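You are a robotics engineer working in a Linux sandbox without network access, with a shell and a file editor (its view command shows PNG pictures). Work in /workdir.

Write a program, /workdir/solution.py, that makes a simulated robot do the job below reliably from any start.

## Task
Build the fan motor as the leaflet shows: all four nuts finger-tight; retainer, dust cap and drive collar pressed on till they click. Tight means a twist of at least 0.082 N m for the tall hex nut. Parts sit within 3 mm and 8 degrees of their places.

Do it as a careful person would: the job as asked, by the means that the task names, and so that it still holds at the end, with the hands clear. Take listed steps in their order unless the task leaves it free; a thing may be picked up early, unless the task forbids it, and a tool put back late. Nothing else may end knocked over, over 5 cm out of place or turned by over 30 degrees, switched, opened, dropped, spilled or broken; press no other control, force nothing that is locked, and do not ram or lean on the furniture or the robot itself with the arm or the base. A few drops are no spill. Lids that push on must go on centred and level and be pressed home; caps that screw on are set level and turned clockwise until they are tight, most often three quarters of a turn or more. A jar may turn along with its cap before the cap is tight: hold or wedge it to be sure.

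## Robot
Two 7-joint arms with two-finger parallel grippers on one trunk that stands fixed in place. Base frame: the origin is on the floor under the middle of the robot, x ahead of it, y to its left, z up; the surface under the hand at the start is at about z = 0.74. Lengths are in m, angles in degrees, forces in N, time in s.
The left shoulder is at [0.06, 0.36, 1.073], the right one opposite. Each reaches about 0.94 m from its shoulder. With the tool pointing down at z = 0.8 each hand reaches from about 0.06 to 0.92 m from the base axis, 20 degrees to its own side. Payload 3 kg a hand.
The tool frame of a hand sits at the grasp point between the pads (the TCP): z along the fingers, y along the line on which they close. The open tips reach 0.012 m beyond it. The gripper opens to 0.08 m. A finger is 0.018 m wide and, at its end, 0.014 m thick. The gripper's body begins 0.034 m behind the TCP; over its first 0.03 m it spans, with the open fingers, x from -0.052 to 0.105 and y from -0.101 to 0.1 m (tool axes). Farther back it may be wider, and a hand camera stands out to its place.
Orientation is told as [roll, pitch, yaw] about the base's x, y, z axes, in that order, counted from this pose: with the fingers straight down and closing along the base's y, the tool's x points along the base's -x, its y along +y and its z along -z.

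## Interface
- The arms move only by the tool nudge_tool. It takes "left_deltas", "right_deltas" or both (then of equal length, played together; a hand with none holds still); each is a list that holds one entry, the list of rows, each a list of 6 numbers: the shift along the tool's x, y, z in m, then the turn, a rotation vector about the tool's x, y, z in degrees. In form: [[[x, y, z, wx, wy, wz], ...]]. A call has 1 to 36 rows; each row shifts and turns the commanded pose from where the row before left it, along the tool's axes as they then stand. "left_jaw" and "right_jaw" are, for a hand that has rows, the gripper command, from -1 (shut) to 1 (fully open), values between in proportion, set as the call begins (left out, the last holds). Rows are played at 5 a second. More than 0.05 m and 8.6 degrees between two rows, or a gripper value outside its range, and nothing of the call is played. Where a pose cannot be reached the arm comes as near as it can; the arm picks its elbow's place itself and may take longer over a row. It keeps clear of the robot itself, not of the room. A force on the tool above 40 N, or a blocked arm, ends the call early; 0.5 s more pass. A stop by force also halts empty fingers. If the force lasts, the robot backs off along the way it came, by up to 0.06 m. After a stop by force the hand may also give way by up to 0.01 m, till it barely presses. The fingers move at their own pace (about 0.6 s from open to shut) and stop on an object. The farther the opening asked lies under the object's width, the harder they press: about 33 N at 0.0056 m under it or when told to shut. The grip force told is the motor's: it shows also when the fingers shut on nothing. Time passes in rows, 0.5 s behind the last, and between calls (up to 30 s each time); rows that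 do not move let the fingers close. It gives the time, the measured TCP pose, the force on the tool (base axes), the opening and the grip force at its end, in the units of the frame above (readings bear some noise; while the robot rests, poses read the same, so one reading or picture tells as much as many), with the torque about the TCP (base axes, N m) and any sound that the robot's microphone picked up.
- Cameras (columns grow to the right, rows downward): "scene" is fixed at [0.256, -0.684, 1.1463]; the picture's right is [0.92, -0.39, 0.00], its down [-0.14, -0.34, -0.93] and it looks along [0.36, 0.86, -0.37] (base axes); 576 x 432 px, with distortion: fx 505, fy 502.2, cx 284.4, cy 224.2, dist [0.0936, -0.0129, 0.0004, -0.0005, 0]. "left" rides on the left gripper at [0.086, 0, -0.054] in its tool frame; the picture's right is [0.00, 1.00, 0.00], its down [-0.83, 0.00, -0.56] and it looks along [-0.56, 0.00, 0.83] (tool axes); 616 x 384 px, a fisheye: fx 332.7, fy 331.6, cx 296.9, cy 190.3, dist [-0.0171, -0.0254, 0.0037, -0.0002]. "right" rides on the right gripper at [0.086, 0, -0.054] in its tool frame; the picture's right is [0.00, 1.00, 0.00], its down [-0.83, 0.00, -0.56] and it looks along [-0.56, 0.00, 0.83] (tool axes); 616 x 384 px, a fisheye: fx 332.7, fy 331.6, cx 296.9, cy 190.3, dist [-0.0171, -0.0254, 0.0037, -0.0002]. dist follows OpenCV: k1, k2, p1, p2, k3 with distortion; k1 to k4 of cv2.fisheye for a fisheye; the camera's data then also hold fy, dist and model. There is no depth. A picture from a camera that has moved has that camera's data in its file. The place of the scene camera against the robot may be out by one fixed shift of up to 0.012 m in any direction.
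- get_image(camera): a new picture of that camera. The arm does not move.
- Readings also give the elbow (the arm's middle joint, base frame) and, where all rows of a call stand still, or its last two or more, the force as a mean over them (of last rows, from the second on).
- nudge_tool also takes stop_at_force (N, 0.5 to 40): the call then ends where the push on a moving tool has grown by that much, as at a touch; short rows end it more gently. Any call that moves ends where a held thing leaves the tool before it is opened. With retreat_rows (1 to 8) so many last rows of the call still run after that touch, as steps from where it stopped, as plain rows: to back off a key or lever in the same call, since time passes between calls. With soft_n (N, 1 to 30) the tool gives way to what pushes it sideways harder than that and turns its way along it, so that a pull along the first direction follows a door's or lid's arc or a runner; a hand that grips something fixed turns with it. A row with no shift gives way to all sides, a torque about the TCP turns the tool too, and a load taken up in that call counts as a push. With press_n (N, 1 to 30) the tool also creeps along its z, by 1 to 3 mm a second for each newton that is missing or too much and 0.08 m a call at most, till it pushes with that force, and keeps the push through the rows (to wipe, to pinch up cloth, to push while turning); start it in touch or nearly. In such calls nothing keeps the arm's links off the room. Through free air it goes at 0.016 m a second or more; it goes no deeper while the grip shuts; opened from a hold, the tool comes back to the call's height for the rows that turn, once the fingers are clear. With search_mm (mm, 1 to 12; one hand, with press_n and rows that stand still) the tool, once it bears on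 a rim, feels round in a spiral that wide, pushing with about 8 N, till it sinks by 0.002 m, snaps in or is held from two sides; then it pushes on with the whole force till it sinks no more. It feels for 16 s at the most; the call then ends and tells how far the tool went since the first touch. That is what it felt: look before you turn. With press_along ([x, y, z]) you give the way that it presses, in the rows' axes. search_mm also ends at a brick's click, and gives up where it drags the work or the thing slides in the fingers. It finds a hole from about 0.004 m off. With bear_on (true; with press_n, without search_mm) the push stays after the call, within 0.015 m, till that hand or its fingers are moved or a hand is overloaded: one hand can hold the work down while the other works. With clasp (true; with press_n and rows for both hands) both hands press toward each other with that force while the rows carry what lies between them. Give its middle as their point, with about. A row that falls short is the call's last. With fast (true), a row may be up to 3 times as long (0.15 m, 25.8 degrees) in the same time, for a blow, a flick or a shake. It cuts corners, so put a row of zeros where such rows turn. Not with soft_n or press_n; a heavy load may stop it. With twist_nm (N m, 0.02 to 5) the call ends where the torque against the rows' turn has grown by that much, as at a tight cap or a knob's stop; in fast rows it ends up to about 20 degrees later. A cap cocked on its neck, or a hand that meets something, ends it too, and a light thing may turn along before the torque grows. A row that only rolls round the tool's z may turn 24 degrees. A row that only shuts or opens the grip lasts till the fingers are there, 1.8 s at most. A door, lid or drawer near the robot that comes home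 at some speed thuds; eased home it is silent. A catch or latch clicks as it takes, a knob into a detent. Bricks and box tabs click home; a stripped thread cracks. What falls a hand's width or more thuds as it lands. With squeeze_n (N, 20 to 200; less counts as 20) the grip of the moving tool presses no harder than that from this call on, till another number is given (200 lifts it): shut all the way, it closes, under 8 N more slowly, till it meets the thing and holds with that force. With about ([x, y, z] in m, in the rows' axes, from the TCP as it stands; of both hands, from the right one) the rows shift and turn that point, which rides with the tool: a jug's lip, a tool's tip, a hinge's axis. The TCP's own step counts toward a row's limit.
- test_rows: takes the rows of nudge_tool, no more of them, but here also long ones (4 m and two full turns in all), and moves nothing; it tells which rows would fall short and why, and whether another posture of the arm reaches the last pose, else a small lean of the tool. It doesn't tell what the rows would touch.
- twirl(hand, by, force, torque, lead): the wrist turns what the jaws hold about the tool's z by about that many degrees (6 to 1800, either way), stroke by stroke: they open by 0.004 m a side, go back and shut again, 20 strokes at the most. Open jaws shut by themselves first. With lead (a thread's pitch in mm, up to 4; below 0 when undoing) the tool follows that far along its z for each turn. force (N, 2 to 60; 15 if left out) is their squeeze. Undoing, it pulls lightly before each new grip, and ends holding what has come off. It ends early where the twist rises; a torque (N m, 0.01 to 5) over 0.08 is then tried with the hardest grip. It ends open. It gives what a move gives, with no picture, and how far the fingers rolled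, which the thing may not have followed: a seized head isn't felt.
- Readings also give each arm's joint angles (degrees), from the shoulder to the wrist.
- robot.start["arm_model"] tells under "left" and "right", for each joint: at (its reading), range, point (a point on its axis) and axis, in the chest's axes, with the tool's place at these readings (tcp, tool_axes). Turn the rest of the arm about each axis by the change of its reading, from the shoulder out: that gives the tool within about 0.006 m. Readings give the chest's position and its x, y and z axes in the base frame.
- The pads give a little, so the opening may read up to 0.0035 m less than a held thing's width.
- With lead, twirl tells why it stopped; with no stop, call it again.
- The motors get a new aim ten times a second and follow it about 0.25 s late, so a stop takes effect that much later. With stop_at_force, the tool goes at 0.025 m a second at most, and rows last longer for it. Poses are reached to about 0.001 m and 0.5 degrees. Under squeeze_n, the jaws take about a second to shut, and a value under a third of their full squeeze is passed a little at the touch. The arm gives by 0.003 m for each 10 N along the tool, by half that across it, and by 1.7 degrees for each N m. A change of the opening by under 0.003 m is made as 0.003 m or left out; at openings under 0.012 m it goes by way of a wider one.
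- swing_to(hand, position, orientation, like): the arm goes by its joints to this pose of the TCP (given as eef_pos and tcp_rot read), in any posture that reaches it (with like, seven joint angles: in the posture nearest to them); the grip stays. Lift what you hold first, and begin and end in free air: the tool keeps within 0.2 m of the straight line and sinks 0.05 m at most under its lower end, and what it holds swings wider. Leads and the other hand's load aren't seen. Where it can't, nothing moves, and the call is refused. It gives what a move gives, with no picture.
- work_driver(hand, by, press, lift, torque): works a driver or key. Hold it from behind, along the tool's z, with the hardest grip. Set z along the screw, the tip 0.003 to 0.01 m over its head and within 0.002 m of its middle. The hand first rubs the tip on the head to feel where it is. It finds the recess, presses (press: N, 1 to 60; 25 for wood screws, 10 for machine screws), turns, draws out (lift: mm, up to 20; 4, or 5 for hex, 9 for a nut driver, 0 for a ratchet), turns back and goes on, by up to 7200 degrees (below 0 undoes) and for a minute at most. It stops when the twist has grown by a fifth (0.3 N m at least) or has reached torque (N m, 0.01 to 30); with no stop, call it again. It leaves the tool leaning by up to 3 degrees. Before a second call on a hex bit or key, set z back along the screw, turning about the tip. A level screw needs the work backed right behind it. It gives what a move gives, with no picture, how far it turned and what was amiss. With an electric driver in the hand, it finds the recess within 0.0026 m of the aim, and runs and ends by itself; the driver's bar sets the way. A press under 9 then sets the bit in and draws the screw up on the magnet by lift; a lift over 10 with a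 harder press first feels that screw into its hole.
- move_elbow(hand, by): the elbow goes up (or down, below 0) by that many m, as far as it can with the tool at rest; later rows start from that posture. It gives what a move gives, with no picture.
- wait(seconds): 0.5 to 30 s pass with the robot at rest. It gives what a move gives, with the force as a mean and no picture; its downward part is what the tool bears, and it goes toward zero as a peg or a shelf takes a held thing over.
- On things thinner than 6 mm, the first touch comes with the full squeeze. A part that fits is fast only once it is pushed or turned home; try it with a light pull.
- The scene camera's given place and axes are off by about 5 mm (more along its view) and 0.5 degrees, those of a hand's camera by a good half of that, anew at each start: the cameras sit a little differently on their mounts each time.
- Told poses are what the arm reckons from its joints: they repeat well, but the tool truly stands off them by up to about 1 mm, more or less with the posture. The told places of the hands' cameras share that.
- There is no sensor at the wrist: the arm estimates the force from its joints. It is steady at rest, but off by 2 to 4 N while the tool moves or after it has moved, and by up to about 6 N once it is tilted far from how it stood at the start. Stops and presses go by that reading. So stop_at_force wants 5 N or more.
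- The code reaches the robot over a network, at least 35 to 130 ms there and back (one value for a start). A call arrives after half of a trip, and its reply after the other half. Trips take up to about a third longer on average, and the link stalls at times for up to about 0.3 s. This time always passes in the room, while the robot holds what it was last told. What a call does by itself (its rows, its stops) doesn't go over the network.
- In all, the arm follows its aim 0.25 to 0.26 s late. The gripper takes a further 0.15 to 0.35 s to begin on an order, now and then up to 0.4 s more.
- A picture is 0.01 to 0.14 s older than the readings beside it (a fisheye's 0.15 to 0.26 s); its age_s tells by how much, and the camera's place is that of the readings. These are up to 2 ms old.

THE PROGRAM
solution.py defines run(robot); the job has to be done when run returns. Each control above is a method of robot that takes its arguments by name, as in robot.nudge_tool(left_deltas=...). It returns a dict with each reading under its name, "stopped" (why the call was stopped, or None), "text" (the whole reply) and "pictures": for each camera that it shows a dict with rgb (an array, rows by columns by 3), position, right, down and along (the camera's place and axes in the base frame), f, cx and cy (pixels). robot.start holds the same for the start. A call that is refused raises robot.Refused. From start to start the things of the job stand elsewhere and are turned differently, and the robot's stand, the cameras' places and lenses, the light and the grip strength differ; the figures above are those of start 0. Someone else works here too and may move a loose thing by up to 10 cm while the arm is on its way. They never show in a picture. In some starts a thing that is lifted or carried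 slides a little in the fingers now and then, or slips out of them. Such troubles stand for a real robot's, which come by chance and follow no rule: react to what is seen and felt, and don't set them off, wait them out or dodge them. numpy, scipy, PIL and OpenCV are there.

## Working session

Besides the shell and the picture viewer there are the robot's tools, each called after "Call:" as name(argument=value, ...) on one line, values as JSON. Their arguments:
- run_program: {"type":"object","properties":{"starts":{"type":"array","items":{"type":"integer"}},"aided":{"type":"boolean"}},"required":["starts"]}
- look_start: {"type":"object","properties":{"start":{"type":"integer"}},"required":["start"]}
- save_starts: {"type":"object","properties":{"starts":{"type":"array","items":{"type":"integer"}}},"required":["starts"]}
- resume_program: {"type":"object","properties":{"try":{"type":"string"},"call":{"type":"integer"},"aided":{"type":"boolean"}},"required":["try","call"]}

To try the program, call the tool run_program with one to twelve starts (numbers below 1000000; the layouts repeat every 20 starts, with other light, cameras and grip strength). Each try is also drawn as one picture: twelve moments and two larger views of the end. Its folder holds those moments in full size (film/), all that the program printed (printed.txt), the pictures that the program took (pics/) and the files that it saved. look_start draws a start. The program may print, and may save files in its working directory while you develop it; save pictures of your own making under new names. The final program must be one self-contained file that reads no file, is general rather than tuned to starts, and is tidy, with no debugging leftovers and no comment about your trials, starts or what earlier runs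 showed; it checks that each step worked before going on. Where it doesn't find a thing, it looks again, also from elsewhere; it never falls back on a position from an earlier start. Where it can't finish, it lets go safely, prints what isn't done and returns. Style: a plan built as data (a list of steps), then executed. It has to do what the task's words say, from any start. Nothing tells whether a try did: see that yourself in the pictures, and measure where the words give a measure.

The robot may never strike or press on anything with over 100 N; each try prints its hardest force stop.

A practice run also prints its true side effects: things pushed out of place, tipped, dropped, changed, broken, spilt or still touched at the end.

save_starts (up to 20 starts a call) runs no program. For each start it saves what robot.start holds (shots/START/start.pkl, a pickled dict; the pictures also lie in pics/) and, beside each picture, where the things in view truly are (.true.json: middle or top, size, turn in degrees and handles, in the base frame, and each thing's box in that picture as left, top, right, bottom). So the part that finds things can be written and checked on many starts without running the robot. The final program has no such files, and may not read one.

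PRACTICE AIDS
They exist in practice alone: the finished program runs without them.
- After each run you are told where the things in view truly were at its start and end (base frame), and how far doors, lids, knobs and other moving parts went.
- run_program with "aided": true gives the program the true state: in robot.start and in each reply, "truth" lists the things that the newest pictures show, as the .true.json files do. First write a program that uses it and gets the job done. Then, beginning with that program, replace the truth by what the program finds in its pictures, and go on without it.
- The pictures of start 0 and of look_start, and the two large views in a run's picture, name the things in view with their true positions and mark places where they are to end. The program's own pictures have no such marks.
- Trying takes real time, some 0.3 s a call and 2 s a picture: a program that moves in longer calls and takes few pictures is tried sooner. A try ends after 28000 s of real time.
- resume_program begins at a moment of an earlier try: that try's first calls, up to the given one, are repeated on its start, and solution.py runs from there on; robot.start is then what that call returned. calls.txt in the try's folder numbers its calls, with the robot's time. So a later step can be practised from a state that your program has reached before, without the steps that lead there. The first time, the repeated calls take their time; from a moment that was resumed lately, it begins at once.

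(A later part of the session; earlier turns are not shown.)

```bash
cd /workdir && cat src/e_bench.py src/f_room.py
```

```text
# ---------------------------------------------------------------- the bench: what lies where

MAP_CORNER, MAP_SIZE = np.array([150.0, -700.0]), (950, 1500)  # maps have cells of 1 mm
MAT_THICKNESS, PEG_HEIGHT = 8.0, 7.5
WOOD = np.float32([0.48, -0.15])
SIZE_GROUPS = [["base"], ["stator", "bell"], ["rotor"], ["retainer", "cap"], ["felt ring", "washer", "collar"],
               ["bush", "spacer", "sleeve", "nut"]]


def cells(points):
    return tuple(np.clip(np.round(points[..., k] - MAP_CORNER[k]).astype(int), 0, MAP_SIZE[k] - 1) for k in (0, 1))


def stamp(chart, points, value, margin=0):
    """Raise the chart to value wherever the outline of these points covers it."""
    hull = cv2.convexHull(np.int32(cells(points)[::-1]).T.copy())
    x, y, width, height = cv2.boundingRect(hull)
    left, top = max(x - margin, 0), max(y - margin, 0)
    window = chart[top:y + height + margin, left:x + width + margin]
    cover = cv2.dilate(cv2.fillConvexPoly(np.zeros(window.shape, np.uint8), hull - (left, top), 1), disc(margin)) > 0
    window[cover] = np.maximum(window[cover], value)


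def patch_sizes(mask):
    """For each cell of a mask, the area of the patch that it belongs to."""
    _, labels, stats, _ = cv2.connectedComponentsWithStats(mask.astype(np.uint8))
    return stats[labels, cv2.CC_STAT_AREA] * (labels > 0)


def largest(mask, radius):
    """The largest patch of a mask, without what is too thin for this radius."""
    sizes = patch_sizes(cv2.morphologyEx(mask.astype(np.uint8), cv2.MORPH_OPEN, disc(radius)))
    return sizes == max(sizes.max(), 1)


def plan_view(views, images, z):
    """The views' images laid on level z as one map, the steepest view counting most; NaN where none sees it."""
    x, y = np.indices(MAP_SIZE)[:, ::5, ::5] + 2.0
    points = np.dstack([x + MAP_CORNER[0], y + MAP_CORNER[1], np.full(x.shape, z)])
    total, weights = 0.0, 0.0
    for view, image in zip(views, images):
        pixels = view.project(points)
        clear = view.holds(pixels, 8) & (pixels[..., 1] < view.centre[1] + 0.25 * view.focal[1])
        weight = np.float32(clear * np.maximum(unit(view.camera.p - points)[..., 2], 0) ** 12)
        pixels, weight = (cv2.resize(chart, MAP_SIZE[::-1]) for chart in (np.float32(pixels), weight))
        total, weights = total + weight[..., None] * np.atleast_3d(sample(image, pixels)), weights + weight[..., None]
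    return total / np.where(weights > 0, weights, np.nan)


def find_mat(views, z):
    """The middle of the mat's top with its long side along y, and its half sizes; None if it isn't in sight."""
    colours = plan_view(views, [view.colours for view in views], z)
    green = np.argwhere(largest((np.hypot(colours[..., 0], colours[..., 1]) < 0.2) & (colours[..., 2] > -0.9), 6))
    if len(green) < 50000:
        return None
    R = turn(z=wrap(cv2.minAreaRect(np.float32(green))[2], 90))
    limits = []
    for along in np.int32(np.round((green + MAP_CORNER) @ R[:2, :2])).T:
        counts = np.bincount(along - along.min())
        limits.append(along.min() + np.flatnonzero(counts > np.median(counts) / 2)[[0, -1]])
    return Pose(R @ [*np.mean(limits, 1), z], R), np.ptp(limits, 1) / 2 + 0.5


def colour_match(views, part):
    """How well (0 to 1) the pictures show the part's colour where it should be."""
    shares = []
    for view in views:
        inside = view.cover([Body(part.prisms[:1], part.pose)]) > 0
        off = np.linalg.norm((view.colours[inside] - part.kind.colour) / (0.15, 0.15, 0.65), axis=1)
        shares.append(np.sum(off < 1) / (len(off) + 1))
    return min(1.0, np.mean(shares) / 0.12)


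def fit_loose(views, part, others=()):
    """Fit a part that rests on the bench; give the share of its edges that is met."""
    if min(part.pose.tilt, abs(part.pose.tilt - part.kind.lying)) > 3:
        return fit(views, part, (4, 4, 2, 4, 4, 8), others, reaches=(5, 4, 3, 2, 1.5))
    resting = part.pose
    share = fit(views, part, (4, 4, 0.5, 0.02, 0.02, 8), others, reaches=(5, 4, 3, 2, 1.5))
    fit(views, part, (4, 4, 0.02, 0.02, 0.02, 8), others, reaches=(2, 1.5), guess=resting)
    return share


class Bench:
    """The mat, the loose parts, and a map of how high everything else stands."""

    def __init__(self, mat, half):
        self.mat, self.half, self.parts = mat, half, []
        self.fixed = np.zeros(MAP_SIZE, np.float32)
        self.stale = True  # whether something is no longer where it was seen

    def remove(self, part):
        """Forget a part that was taken; a peg that it stood on stays."""
        self.parts.remove(part)
        if part.pose.tilt < 4 and part.pose.p[2] > self.mat.p[2] + PEG_HEIGHT / 2:
            stamp(self.fixed, part.pose.p[None], part.pose.p[2] + 12, 10)

    def inset(self, points):
        """How far inside the mat's edge these points lie."""
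        return (self.half - np.abs(self.mat.into(points)[..., :2])).min(-1)

    def outward(self, point):
        """The heading from the mat toward its nearest edge."""
        local = self.mat.into(point)[:2]
        axis = (self.half - np.abs(local)).argmin()
        return heading(self.mat.R[:, axis] * np.sign(local[axis]))

    def oddness(self, views, lift):
        """Maps of how little each cell, at this lift above the mat, looks like mat or wood, and of the table."""
        colours = plan_view(views, [view.colours for view in views], self.mat.p[2] + lift)
        inset = self.inset(np.dstack([*(np.indices(MAP_SIZE) + MAP_CORNER[:, None, None]), np.zeros(MAP_SIZE)]))
        chroma, light, edge = colours[..., :2], np.nan_to_num(colours[..., 2]), 5 + lift
        woody = np.clip(chroma @ WOOD / (WOOD @ WOOD), np.where(inset < -edge, 0.9, -0.15), np.where(inset > edge, 0.15, 1.1))
        odd = np.nan_to_num(np.linalg.norm(chroma - woody[..., None] * WOOD, axis=-1) / 0.16, nan=1)
        dark = cv2.morphologyEx(light, cv2.MORPH_BLACKHAT, np.ones((21, 21), np.uint8)) / 0.5 - 0.4
        odd = np.clip(np.maximum(odd, dark), 0, 1).astype(np.float32)
        top = np.argwhere(largest(odd < 0.5, 5))
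        near, (right, left) = np.percentile(top[:, 0], 0.05), np.percentile(top[:, 1], [0.05, 99.95])
        table = np.zeros(MAP_SIZE, bool)
        table[int(near):, int(right):int(left) + 1] = True
        return odd * table, inset

    @staticmethod
    def spots(odd, name):
        """The likeliest places on the map for a part of this name."""
        prism = KINDS[name].prisms[0]
        radius, bore = prism.limits.max(), max([r for x, y, r in prism.holes if x == y == 0], default=0)
        distance = np.hypot(*(np.indices((2 * int(radius) + 13,) * 2) - int(radius) - 6))
        inner, outer = (distance >= bore) & (distance < radius), (distance > radius + 1) & (distance < radius + 6)
        response, places = cv2.filter2D(odd, -1, np.float32(inner / inner.sum() - 0.8 * outer / outer.sum())), []
        while len(places) < 25 and response.max() > 0.25:
            i, j = np.unravel_index(response.argmax(), MAP_SIZE)
            cv2.circle(response, (int(j), int(i)), int(1.3 * radius + 2), 0, -1)
            places.append(MAP_CORNER + (i, j))
        return places

    def stances(self, name, spot, upright):
        """The poses in which a part might rest with its middle over this spot."""
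        kind, point = KINDS[name], vec(*spot)
        inset, radius = self.inset(point), Part(name, Pose()).radius
        floors = [0.0] * bool(inset > -5) + [-MAT_THICKNESS] * bool(inset < 5)
        if upright:
            floors += [PEG_HEIGHT] * (name in ("washer", "bell"))
            turns = [turn(z=yaw) for yaw in np.arange(0, kind.period or 1, 10 if radius < 20 else 4)]
        elif name == "rotor":  # it rests on its body and on the far end of its shaft, either of which may be off the mat
            ways, floors = [turn(z=way) for way in range(0, 360, 8)], [0.0, -MAT_THICKNESS]
            turns = [way @ turn(y=kind.lying + 6.5 * (int(inset > 0) - int(self.inset(point + 77 * way[:, 0]) > 0))) for way in ways]
        elif kind.lying:
            turns = [turn(z=self.outward(point) + way) @ turn(y=kind.lying) @ turn(z=30) for way in range(-90, 90, 15)]
        else:
            way, floors = self.outward(point), [-MAT_THICKNESS] * bool(abs(inset) < radius)
            turns = [turn(z=way) @ turn(y=tilt) @ turn(z=yaw) for yaw in np.arange(0, kind.period or 1, 10)
                     for tilt in np.degrees(np.arcsin(np.minimum(MAT_THICKNESS / radius / np.array([1.8, 1.4, 1.1]), 0.8)))]
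        return [Part(name, Pose(R=R)).resting(spot, self.mat.p[2] + floor) for R in turns for floor in floors]

    def bears(self, part):
        """Whether the part could rest as it is: neither sunk in the mat nor afloat beside it."""
        heights, insets = part.corners[:, 2] - self.mat.p[2], self.inset(part.corners)
        return not ((heights < -4) & (insets > 4)).any() and (heights.min() < -4 or self.inset(part.middle) > -4)

    def try_part(self, views, name, spot, upright, eyes):
        """The parts that fit the pictures best at this spot."""
        point = vec(*spot, self.mat.p[2] + KINDS[name].middle)
        views = sorted((view for view in views if view.shows(point)), key=lambda view: np.linalg.norm(view.camera.p - point))[:eyes]
        parts = [Part(name, pose) for pose in self.stances(name, spot, upright)]
        if not views or not parts or colour_match(views, parts[len(parts) // 2]) < 0.1:
            return []
        shifts = grid(6 + parts[0].radius / 10, 1)
        scores = [sweep(views[:2], part, shifts) for part in parts]
        parts = [parts[k] for k in np.argsort(scores)[-4:]]
        for part in parts:
            part.score = fit_loose(views, part) * colour_match(views, part) * self.bears(part)
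        return parts

    def survey(self, views, wanted, known=(), eyes=3):
        """Find the wanted parts (a count for each name); whatever else stands out is an obstacle."""
        (low, inset), (high, _) = self.oddness(views, 6), self.oddness(views, 30)
        wanted, taken, self.parts, self.stale = dict(wanted), np.zeros(MAP_SIZE, np.float32), [], False
        for body in known:
            stamp(taken, body.corners, 1, 4)
        near, clutter = inset > -170, patch_sizes((low > 0.55) & (inset < -20)) > 6000
        for group in SIZE_GROUPS:
            found = []
            for upright, enough in ((True, 0.72), (False, 0.4)):
                for name in (name for name in group if wanted.get(name)):
                    chart = (high if upright and KINDS[name].middle > 20 else low) * (1 - taken) * near
                    spots = self.spots(chart if upright else chart * ~clutter, name)
                    found += [part for spot in spots for part in self.try_part(views, name, spot, upright, eyes)]
                for part in sorted(found, key=lambda part: -part.score):
                    if part.score > enough and wanted[part.name] and not taken[cells(part.middle)]:
                        wanted[part.name] -= 1
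                        self.parts.append(part)
                        for prism in part.prisms:
                            stamp(taken, part.pose.out(prism.corners), 1, 4 if part.radius < 15 else 8)
        explained = plan_view(views, [view.cover([*known, *self.parts], 3) for view in views], self.mat.p[2] + 6)[..., 0] > 0.1
        rest = cv2.dilate(cv2.morphologyEx(np.uint8((low > 0.55) & ~explained), cv2.MORPH_OPEN, disc(1)), disc(2))
        slopes = np.minimum(8 + 2.2 * cv2.distanceTransform(rest, cv2.DIST_L2, 5), np.where(patch_sizes(rest) < 4000, 26, 280))
        self.fixed = np.float32(self.mat.p[2] - MAT_THICKNESS * (inset < -1) + rest * slopes)
# ---------------------------------------------------------------- room for the hand, and ways to hold a part

def skin_points(x0, x1, y0, y1, z0, z1, step=5):
    """Points all over the faces of a box."""
    ticks = [np.linspace(a, b, int(abs(b - a) / step) + 2) for a, b in ((x0, x1), (y0, y1), (z0, z1))]
    points = np.stack(np.meshgrid(*ticks), -1).reshape(-1, 3)
    return points[((points == points.min(0)) | (points == points.max(0))).any(1)]


PALM = np.vstack([skin_points(*limits) for limits in (
    (-21, 21, -102, 102, -55, -34, 8), (-27, 27, -102, 102, -112, -55, 8), (-56, -20, -17, 17, -86, -45, 8),
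    (78, 112, -15, 15, -92, -49, 8), (25, 85, -7, 7, -100, -70, 8), (-46, 46, -46, 46, -260, -115, 12))])


@lru_cache
def finger_points(opening):
    return np.vstack([skin_points(*np.c_[shape.corners.min(0), shape.corners.max(0)].ravel(), 4)
                      for shape in finger_shapes(opening)])


class Room:
    """How high the bench is built up everywhere, with the margins that fingers, palm and travel need."""

    def __init__(self, fixed, bodies):
        self.heights = fixed.copy()
        for body in bodies:
            for prism in body.prisms:
                corners = body.pose.out(prism.corners)
                stamp(self.heights, corners, corners[:, 2].max(), 3 if np.ptp(body.corners[:, 2]) > 100 else 0)
        self.for_fingers = cv2.dilate(self.heights, disc(2)) + 0.8
        self.for_palm = cv2.dilate(self.heights, disc(7)) + 5

    def gap(self, pose, opening):
        """How far the hand could sink from this pose."""
        clouds = (pose.out(finger_points(round(opening))), self.for_fingers), (pose.out(PALM), self.for_palm)
        return min((points[:, 2] - chart[cells(points)]).min() for points, chart in clouds)

    def travel_height(self, path, opening, load):
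        """The height of the TCP at which hand and load pass well over everything along the path."""
        chart = cv2.dilate(self.heights, np.ones((41, 41), np.uint8)) + 16
        cloud = np.vstack([PALM, finger_points(round(opening)), *([load.corners] if load else [])])
        clouds = [(pose.p[2], pose.out(cloud)) for pose in path]
        return max(z + (chart[cells(points)] - points[:, 2]).max() for z, points in clouds)


@dataclass
class Grasp:
    pose: Pose
    width: float
    opening: float
    proper: bool    # whether the part is then held as it has to be for fitting
    uprights: bool  # whether it can then be set down standing
    cost: float


def plumb_lean(load):
    """The lean of the tool at which the part held is upright."""
    return np.degrees(np.arctan2(load.pose.R[0, 2], -load.pose.R[2, 2]))


def upright_leans(load):
    """The leans of the tool at which the part held can be let go on the mat and will stand, the safest first."""
    exact, spare = plumb_lean(load), 0 if load.name == "rotor" else 18 if load.radius < 6.5 else 27
    leans = []
    for lean in exact - np.sign(exact) * np.arange(0, min(spare, abs(exact)) + 1, 3):
        up = tool(0, lean)[2]
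        floor, drop = (load.corners @ up).min(), 0.5 if load.name == "rotor" else 2.5
        if (PALM @ up).min() > floor + 6 and (finger_points(0) @ up).min() > floor + 1 - drop:
            leans.append(lean)
    return leans


def grasps(part, room, proper, usable):
    """The ways to take a part that leave room for the hand: the proper ones, or else any that will move it."""
    kind, tilt = part.kind, part.pose.tilt
    if proper and tilt > 4:
        return
    if kind.period == 90 or proper and kind.period:
        yaws = part.pose.yaw + np.arange(0, 360, kind.period)
    else:
        yaws = np.arange(0, 360, 10) if tilt <= 4 else heading(part.pose.R[:, 2]) + np.array([0, 180])
    holds = [(kind.tips + 4 if tilt < 60 else kind.middle, kind.width)]
    if part.name == "rotor" and tilt >= 60:
        holds = [(kind.middle, 2 * part.radius), (70, kind.width), (90, kind.width)]
    leans, slides = ([0], [0]) if proper else (range(-30, 55, 5), (0, -3, 3, -6, 6))
    for (height, width), yaw, lean in product(holds, yaws, leans):
        R, prism = tool(yaw, lean), next(prism for prism in part.prisms[::-1] if abs(2 * prism.limits.min() - width) < 1)
        middle = Pose(part.pose.out([0, 0, height]) - R @ (0, 0, 8), R)
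        if not usable(middle) or room.gap(middle, width) < -16:
            continue
        for slide, play in product(slides, (14, 7)):
            opening, start = min(80.0, width + play + 2 * (part.name == "nut")), middle.moved(slide * tool(yaw)[:, 0])
            lift = max(0, -room.gap(start, opening) - 0.8 * (kind.tips < 1))  # for a thin part, the tips touch down
            pose = start.moved(vec(z=lift))
            load = Part(part.name, pose.inverse() * part.pose)
            axis = load.pose.out(np.outer(np.arange(prism.z0, prism.z1, 0.25), UP))
            depths = axis[(np.abs(axis[:, 0]) < 8.5) & (axis[:, 2] < TIP - 0.5) & (axis[:, 2] > -10), 2]
            if len(depths) < 10 or depths.min() > TIP - 2.5 or proper and lift > 0.3 + max(0, -kind.tips):
                continue
            cost = (14 - play) / 2 + max(0, 4 - room.gap(pose.moved(vec(z=12)), opening + 6) / 3)
            choices = proper or len(upright_leans(load))
            if not proper:
                cost += abs(lean) / 6 + abs(slide) / 2 + 2 * max(0, depths.min() - 7) + max(0, 6 - len(depths) / 4)
                cost += -0.7 * choices if choices else 60
                cost += abs(wrap(yaw - part.pose.yaw, kind.period)) / 5 if kind.period and tilt <= 4 else 0
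            yield Grasp(pose, width, opening, proper, bool(choices), cost)
            if tilt <= 4:
                break
```

```bash
cd /workdir && cat src/g_motor.py; sed -n 1,260p src/h_fitter.py
```

```text
# ---------------------------------------------------------------- the leaflet, and the motor as far as it is built

@dataclass
class Step:
    """One part to put on. Heights are those of the part's foot above the foot of the base."""
    name: str
    seat: float           # where it ends
    gates: tuple = ()     # where it enters a hole or goes over a stud
    at: tuple = (0, 0)
    on_shaft: bool = False
    drop: float = 0.0     # where it is let go to slide home, if the hand can't follow it all the way
    finish: str = ""      # "click" or "screw"


PLAN = [
    Step("bush", 4.8, (9.0,)),
    Step("felt ring", 8.6, (18.7,), drop=10.3),
    Step("retainer", 11.2, (18.7,), finish="click"),
    Step("stator", 15.5, (STUD_TOP - 8.3,)),
    Step("rotor", 5.0, (28.5, 21.3, 18.6)),
    Step("washer", 42.1, on_shaft=True, drop=69),
    Step("spacer", 45.8, on_shaft=True, drop=63),
    *[Step("sleeve", 41.6, (STUD_TOP,), at, drop=59) for at in STUDS],
    Step("bell", 60.7, (STUD_TOP,), on_shaft=True, drop=67),
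    *[Step("nut", 65.15, (STUD_TOP,), at, finish="screw") for at in STUDS],
    Step("bush", 65.7, (69.5,), on_shaft=True),
    Step("felt ring", 69.4, (79.5,), on_shaft=True, drop=71.3),
    Step("cap", 72.2, on_shaft=True, finish="click"),
    Step("collar", 83.6, on_shaft=True, finish="click"),
]
SHAFT_TOP = 5.0 + SHAFT_LENGTH


class Motor:
    def __init__(self, pose):
        self.pose, self.floor, self.built = pose, pose.p[2], []
        self.stand = pose  # where it stood when the hands' postures were settled; it creeps a little from there

    def has(self, name):
        return any(step.name == name for step in self.built)

    def part(self, step):
        return Part(step.name, self.pose * Pose([*step.at, step.seat]))

    @property
    def body(self):
        prisms = list(KINDS["base"].prisms)
        for step in self.built:
            prisms += [prism.moved(*step.at, step.seat, show=step.name in ("stator", "bell")) for prism in KINDS[step.name].prisms]
        return Body(prisms, self.pose)

    @property
    def top(self):
        return SHAFT_TOP if self.has("rotor") else STUD_TOP

    def locate(self, view, others=()):
        """The base is loose, so find it afresh in this view; tell whether it was there."""
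        for reach in (0, 12):
            body = self.body
            sweep([view], body, grid(reach, 1), others)
            guess = Pose([*body.pose.p[:2], self.floor], turn(z=body.pose.yaw))
            share = fit([view], body, (5, 5, 0.02, 0.02, 0.02, 2), others, reaches=(6, 4, 3, 2, 1.5), guess=guess)
            log('motor', round(share, 2), body.pose.p, round(body.pose.yaw, 2))  #DBG
            if share > 0.45:
                self.pose = Pose(body.pose.p, turn(z=wrap(body.pose.yaw)))
                return True
        return False

    def search(self, view, others=()):
        """Find the motor after it has been moved."""
        tries = [Body(self.body.prisms, Pose(self.pose.p, turn(z=self.pose.yaw + spin))) for spin in range(-90, 90, 5)]
        scores = [max(sweep([view], body, grid(reach, step), others) for reach, step in ((110, 2.5), (3, 0.6))) for body in tries]
        self.pose = tries[np.argmax(scores)].pose
        found = self.locate(view, others)
        self.stand = self.pose
        return found

    def find_shaft(self, view, others=()):
        """Where the top of the shaft is, in the motor's axes: it leans until the bell holds it. None if it isn't seen."""
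        end = Body([tube(3.95, -14, 0, show="ts")], self.pose * Pose([0, 0, SHAFT_TOP]))
        sweep([view], end, grid(3 if self.has("bell") else 9, 0.4), others)
        x, y, _ = self.pose.into(end.pose.p)
        end.pose = self.pose * Pose([x, y, SHAFT_TOP], turn(*np.degrees([-y, x]) / SHAFT_LENGTH))
        share = fit([view], end, (1, 1, 0.03, 0.5, 0.5, 0.01), others)
        log('shaft', round(share, 2), self.pose.into(end.pose.p)); show('shaft', view, [end], others, 50)  #DBG
        return self.pose.into(end.pose.p) if share > 0.35 else None

    def find_part(self, view, step, yaw=0.0):
        """The step's part on the motor, at whatever height it has come to rest; None if it isn't there."""
        part, others = self.part(step), [self.body]
        if step.name == "rotor":
            return None if self.find_shaft(view) is None else part
        part.pose = Pose(part.pose.p, turn(z=yaw) @ part.pose.R)
        found = []
        for highest in (1.5, max(step.drop, *step.gates, step.seat + 3) - step.seat):
            trial = Part(step.name, part.pose)
            sweep([view], trial, np.outer(np.arange(-1, highest, 0.25), UP), others)
            found.append((fit([view], trial, (0.3, 0.3, 3, 0.5, 0.5, 10 if step.name == "nut" else 0.5), others), trial))
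        share, part = max(found, key=lambda pair: pair[0])
        log('find', step.name, [round(s, 2) for s, _ in found], self.pose.into(part.pose.p), round(part.pose.yaw, 1)); show('find', view, [part], others)  #DBG
        return part if share > 0.5 else None
# ---------------------------------------------------------------- the work

MAT_LEVEL = 748.0  # about; the cameras measure it
PECKS = [(0, 0), (0.7, 0), (-0.7, 0), (0, 0.7), (0, -0.7), *circle(1.3, 8)]
NUT_STROKE = 0.8 / 6  # how far a sixth of a turn takes a nut down
NUT_FREE_STROKES = 32  # so many leave a nut still loose
NUT_OPENING, NUT_TIPS, NUT_SINK, NUT_SQUEEZE = 21, 73.0, 6.8, 28


class Fitter:
    def __init__(self, robot):
        self.hands = [Hand(robot, name) for name in ("left", "right")]
        self.bench = self.motor = None

    # ------------------------------------------------------------ moving about

    def room(self, without=None):
        return Room(self.bench.fixed, [self.motor.body, *(part for part in self.bench.parts if part is not without)])

    def travel(self, hand, goal, opening=None):
        """Go up, across and down to the goal, once the other hand is out of the way."""
        for other in self.hands:
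            if other is not hand and goal is not hand.home and np.linalg.norm(other.aim.p - other.home.p) > 30:
                self.travel(other, other.home)
        start, turned = hand.aim, np.abs(np.subtract(hand.angles(hand.aim), hand.angles(goal))).max()
        count = int(max(np.linalg.norm((goal.p - start.p)[:2]) / 30, turned / 7.5)) + 1
        path = [hand.between(start, goal, share) for share in np.linspace(0, 1, count + 1)]
        if self.motor:
            height = self.room().travel_height(path, max(hand.opening, opening or 0), hand.load)
        else:
            height = MAT_LEVEL + 140
        path = [Pose([*pose.p[:2], max(height, pose.p[2])], pose.R) for pose in path]
        free = path[0].p[2] < start.p[2] + 1 or hand.go(path[0], pace=20)
        free = free and hand.go(*path[1:], pace=45, opening=opening) and hand.go(goal, pace=20, rest=2)
        if not free:
            raise Trouble(f"the {hand.name} arm was stopped on its way: {hand.reply['stopped']}")
        if np.linalg.norm(hand.pose.p - goal.p) > 1.3:
            hand.take_stock()
            hand.go(goal, rest=2)

    def rise(self, hand, height):
        """Go straight up till the TCP is this high above the mat."""
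        hand.shift(vec(z=max(0, self.bench.mat.p[2] + height - hand.aim.p[2])), pace=10, rest=3)

    # ------------------------------------------------------------ finding things

    def find_bench(self):
        views = []
        for ahead, height in ((470, 1050), (380, 1100), (580, 1100)):
            for hand in self.hands:
                self.travel(hand, Pose([ahead, 50 + 200 * hand.side, height], tool(0)), opening=20)
                views.append(hand.look())
            mat = find_mat(views, MAT_LEVEL)
            if mat:
                self.bench = Bench(*mat)
                return
        raise Trouble("the mat is not in sight")

    def photograph(self, yaw):
        """Pictures from all over the mat."""
        mat, (deep, wide), views = self.bench.mat, self.bench.half, []
        for hand in sorted(self.hands, key=lambda hand: -np.linalg.norm(hand.aim.p - hand.home.p)):
            lanes = [y for y in np.linspace(50 - wide, wide - 50, 5) if (mat.out([0, y, 0])[1] > 0) == (hand.side > 0)]
            for k, y in enumerate(sorted(lanes, key=lambda y: y * hand.side)):
                for x, lean in ((90, 20), (200, 10), (290, 0))[::-1 if k % 2 else 1]:
                    self.travel(hand, Pose(mat.out([x - deep, y, 152]), tool(yaw, lean)), opening=20)
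                    views.append(hand.look())
        return views

    def calibrate(self, hand, part):
        """Learn how the camera sits on the hand, and where the part truly is, by looking at it from all sides."""
        bearing, views, places = heading(part.pose.p - hand.shoulder), [], []
        for twist, lean, height in ((0, 0, 152), (95, 0, 112), (95, 25, 117), (0, -20, 122), (0, 0, 112), (-95, 0, 112), (-95, 25, 117)):
            goal = Pose([*part.pose.p[:2], MAT_LEVEL + height], tool(bearing + twist, lean))
            if views:
                hand.go(hand.between(hand.aim, goal, 0.5), goal, rest=3)
            else:
                self.travel(hand, goal)
            views.append(hand.look())
            seen = Part(part.name, part.pose)
            sweep(views[-1:], seen, grid(16, 1))
            fit(views[-1:], seen, (8, 8, 8, 0.05, 0.05, 3), reaches=(8, 6, 4, 3, 2))
            places.append(seen.pose.p)
        equations = np.vstack([np.c_[np.eye(3), -view.tcp.R] for view in views])
        place, shift = np.linalg.lstsq(equations, np.concatenate(places), rcond=None)[0].reshape(2, 3)
        part.pose, hand.mount = Pose(place, turn(z=seen.pose.yaw)), hand.mount.moved(shift)
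        share = fit(views, part, (20, 20, 20, 0.2, 0.2, 5), reaches=(8, 6, 4, 3, 2, 1.5, 1.5), mount=(3, 3, 3, 0.3, 0.3, 0.3))
        log('calibrate', hand.name, part.name, round(share, 2), ps(part.pose), shift, ps(hand.told_mount.inverse() * hand.mount))  #DBG
        if share < 0.5:
            raise Trouble(f"the {hand.name} camera can't make out the {part.name}")

    def prepare(self):
        """Find the mat and the base, calibrate the cameras, and find the parts."""
        self.find_bench()
        views = []
        for yaw in (0, 50, -50):
            views += self.photograph(yaw)
            self.bench = Bench(*(find_mat(views, MAT_LEVEL) or (self.bench.mat, self.bench.half)))
            self.bench.survey(views, {"base": 1, "bell": 1}, eyes=1)
            landmarks = self.bench.parts
            if landmarks and landmarks[0].name == "base":
                break
        else:
            raise Trouble("the base is not in sight")
        base, levels = landmarks[0], []
        for hand in sorted(self.hands, key=lambda hand: -np.linalg.norm(base.pose.p - hand.shoulder)):
            landmark = base if np.linalg.norm((base.pose.p - hand.shoulder)[:2]) < 760 else landmarks[-1]
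            self.calibrate(hand, landmark)
            levels.append(landmark.pose.p[2] - PEG_HEIGHT * (landmark.pose.p[2] > MAT_LEVEL + PEG_HEIGHT / 2))
        self.motor = Motor(Pose(base.pose.p, turn(z=wrap(base.pose.yaw, 180))))
        self.bench = Bench(*find_mat(views, np.mean(levels)))
        self.take_inventory(views)

    def close_views(self, part):
        """Pictures of a part from close by and from several sides."""
        hand, room, views = min(self.hands, key=lambda hand: np.linalg.norm(part.middle - hand.shoulder)), self.room(), []
        bearing = heading(part.middle - hand.shoulder)
        for twist in (-70, 0, 70):
            for lean, short in ((0, 0), (-25, 40), (-30, 90)):
                pose = Pose(part.middle + turn(z=bearing) @ (-short, 0, 60), tool(bearing + twist, lean))
                pose = pose.moved(vec(z=max(0, 15 - room.gap(pose, 40))))
                if hand.may_reach(pose) and hand.reaches(pose):
                    self.travel(hand, pose, opening=40)
                    views.append(hand.look())
                    break
        return views

    def take_inventory(self, views):
        """Find the parts that are still needed; those that are tipped, unclear or on the mat's edge get a closer look."""
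        wanted, visited = Counter(step.name for step in PLAN[len(self.motor.built):]), []
        self.bench.survey(views, wanted, [self.motor.body])
        for _ in range(3):
            doubtful = [part for part in self.bench.parts
                        if (part.pose.tilt > 2 or part.score < 0.6 or abs(self.bench.inset(part.middle)) < part.radius)
                        and all(np.linalg.norm(part.middle - place) > 25 for place in visited)]
            if not doubtful:
                break
            log('doubtful', [(p.name, p.middle.round().tolist(), round(p.pose.tilt), round(heading(p.pose.R[:, 2])), round(p.score, 2)) for p in doubtful])  #DBG
            visited += [part.middle for part in doubtful]
            views = views + [view for part in doubtful for view in self.close_views(part)]
            self.bench.survey(views, wanted, [self.motor.body])
            log('after', [(p.name, p.middle.round().tolist(), round(p.pose.tilt), round(heading(p.pose.R[:, 2])), round(p.score, 2)) for p in self.bench.parts if min(np.linalg.norm(p.middle - v) for v in visited) < 25])  #DBG
        log('inventory', wanted - Counter(p.name for p in self.bench.parts), '; '.join('%s %d,%d,%d /%d %.2f' % (p.name, *p.middle.round(), p.pose.tilt, p.score) for p in self.bench.parts)); keep('survey', (views, self.bench, self.motor))  #DBG

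    # ------------------------------------------------------------ taking and putting down

    def fitting_yaw(self, hand, step):
        """The tool's yaw for a step; for a nut, the one at which a stroke begins. None if the hand can't do it."""
        stand = self.motor.stand
        if step.finish == "screw":
            spoke = wrap(stand.yaw + heading(step.at), 180)
            strokes = [(spoke + half + 30, spoke + half - 30) for half in (0, 180)]
        else:
            strokes = [(wrap(stand.yaw, 90),)]
        for yaws in strokes:
            if all(hand.may_reach(Pose(stand.out([*step.at, 60]), tool(yaw)), 778, 153) for yaw in yaws):
                return yaws[0] + wrap(self.motor.pose.yaw - stand.yaw)
        return None

    def ways_to_take(self, part, step, proper):
        """Pairs of hand and grasp, the best first."""
        hands = [hand for hand in self.hands if not proper or self.fitting_yaw(hand, step) is not None]
        motor, ways = self.motor.body, []

        def usable(pose):
            eye = pose.out(hands[0].mount.p) + vec(z=55)
            return any(hand.may_reach(pose) for hand in hands) and not motor.hides(part.middle[None], eye, -5)[0]

        for grasp in grasps(part, self.room(without=part), proper, usable):
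            for hand in (hand for hand in hands if hand.may_reach(grasp.pose)):
                effort = abs(hand.angles(grasp.pose)[0]) / 50 + max(0, hand.stretch(grasp.pose) - 740) / 15
                ways.append((grasp.cost + effort + np.linalg.norm(hand.aim.p - part.pose.p) / 300, hand, grasp))
        return [(hand, grasp) for _, hand, grasp in sorted(ways, key=lambda way: way[0])]

    def choose(self, step):
        """A part for the step with a hand and a grasp for it. Parts near the motor go first, while it is low."""
        parts = [part for part in self.bench.parts if part.name == step.name]
        parts.sort(key=lambda part: np.linalg.norm(part.pose.p - self.motor.pose.p))
        for part, proper in product(parts, (True, False)):
            for hand, grasp in self.ways_to_take(part, step, proper)[:25]:
                if hand.reaches(grasp.pose):
                    return part, hand, grasp
        return None

    def fetch(self, step):
        """The hand that then holds a part for the step, upright and in the proper grasp."""
        survey_yaws = iter((0, 50, -50, 0))
        for _ in range(12):
            choice = self.choose(step)
            if choice:
                part, hand, grasp = choice
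                log('CHOICE', part.name, part.middle, round(part.pose.tilt), hand.name, np.round(hand.angles(grasp.pose)), grasp.proper, round(grasp.cost, 1))  #DBG
                self.pick(hand, part, grasp)
                if hand.load and grasp.proper and hand.steady:
                    return hand
                if hand.load:
                    self.put_down(hand, step)
            if not choice or self.bench.stale:
                yaw = next(survey_yaws, None)
                if yaw is None:
                    break
                self.take_inventory(self.photograph(yaw))
        raise Trouble(f"no {step.name} could be taken")

    def pick(self, hand, part, grasp):
        """Take the part, if it is still where it was seen."""
        def followed():
            spin = rotvec(part.pose.R @ planned.pose.R.T)[2] * (part.kind.period > 0 or part.pose.tilt > 4)
            return Pose(part.middle + turn(z=spin) @ (grasp.pose.p - planned.middle), turn(z=spin) @ grasp.pose.R)

        planned, others = Part(part.name, part.pose), [self.motor.body]
        self.travel(hand, grasp.pose.moved(vec(z=55)), grasp.opening)
        views = [hand.look()]
        sweep(views, part, grid(8, 0.7), others)
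        score = fit_loose(views, part, others)
        log('hover', round(score, 2), part.middle - planned.middle, rotvec(part.pose.R @ planned.pose.R.T)); show(part.name + ' hover', views[0], [part], others)  #DBG
        self.bench.stale = score < 0.45
        if self.bench.stale or np.linalg.norm(followed().p - grasp.pose.p) > 2.5 or abs(wrap(followed().yaw - grasp.pose.yaw)) > 5:
            return
        hand.go(followed().moved(vec(z=50)))
        arrived = hand.go(followed(), pace=5, stop_at_force=9)
        if arrived:
            hand.settle(followed(), tolerance=0.5, tries=2)
            views.append(hand.look())
            score = fit_loose(views[1:], Part(part.name, part.pose), others)
            fit_loose(views if part.pose.tilt > 3 else views[1:], part, others)
            log('down', round(score, 2), part.middle - planned.middle, hand.pose.into(part.pose.p))  #DBG
        if not arrived or score < 0.3:
            self.bench.stale = True
            hand.shift(vec(z=50), pace=10)
            return
        if np.linalg.norm((followed().p - hand.pose.p)[:2]) > 0.8:
            hand.settle(followed(), tolerance=0.5, tries=2)
        held = hand.pose.inverse() * part.pose
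        hand.load, hand.width = Part(part.name, held.moved(vec(y=-held.out([0, 0, part.kind.middle])[1]))), grasp.width
        hand.origin = hand.pose, part
        self.bench.remove(part)
        hand.jaws(grasp.width - 1.7 if part.name == "felt ring" else 0)
        hand.shift(vec(z=40), pace=8, rest=3)
        self.check_load(hand, hand.look(), leeway=1.2)

    @staticmethod
    def check_load(hand, view, leeway=0.9):
        """Measure how the part lies in the fingers; tell whether it is still as it was, for it may slide down or swing."""
        before, part, axes, pads = hand.carried, hand.carried, view.tcp.R, view.tcp.out([0, 0, 8])
        twist = 1 if part.kind.period else 0.01
        share = fit([view], part, (1, 1, 0.03, 0.3, 1, twist), axes=axes)
        slid = np.linalg.norm(part.pose.out(before.pose.into(pads)) - pads)
        hand.steady = share > 0.35 and slid < leeway
        log('load', part.name, round(share, 2), 'slid', round(slid, 2), view.tcp.into(part.pose.p), 'opening', round(hand.opening, 1), hand.read('finger_force'), hand.steady); show(part.name + ' load', view, [part])  #DBG
        for swing in range(-40, 41, 8):
            R = turn(*swing * axes[:, 1])
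            other = Part(part.name, Pose(pads + R @ (before.pose.p - pads), R @ before.pose.R))
            sweep([view], other, np.outer(np.arange(0, -14, -0.4), UP))
            score = fit([view], other, (0.4, 0.5, 0.4, 0.3, 4, twist), axes=axes) - 0.15 - abs(swing) / 200
            if score > share and np.linalg.norm(view.project(other.corners) - view.project(before.corners), axis=1).max() > 5.5:
                share, part, hand.steady = score, other, False
                log('REFIND', round(share, 2), swing, ps(view.tcp.inverse() * part.pose)); show('refind', view, [part]); keep('slide', (view, before))  #DBG
        if share > 0.3:
            hand.load = Part(part.name, view.tcp.inverse() * part.pose)
```

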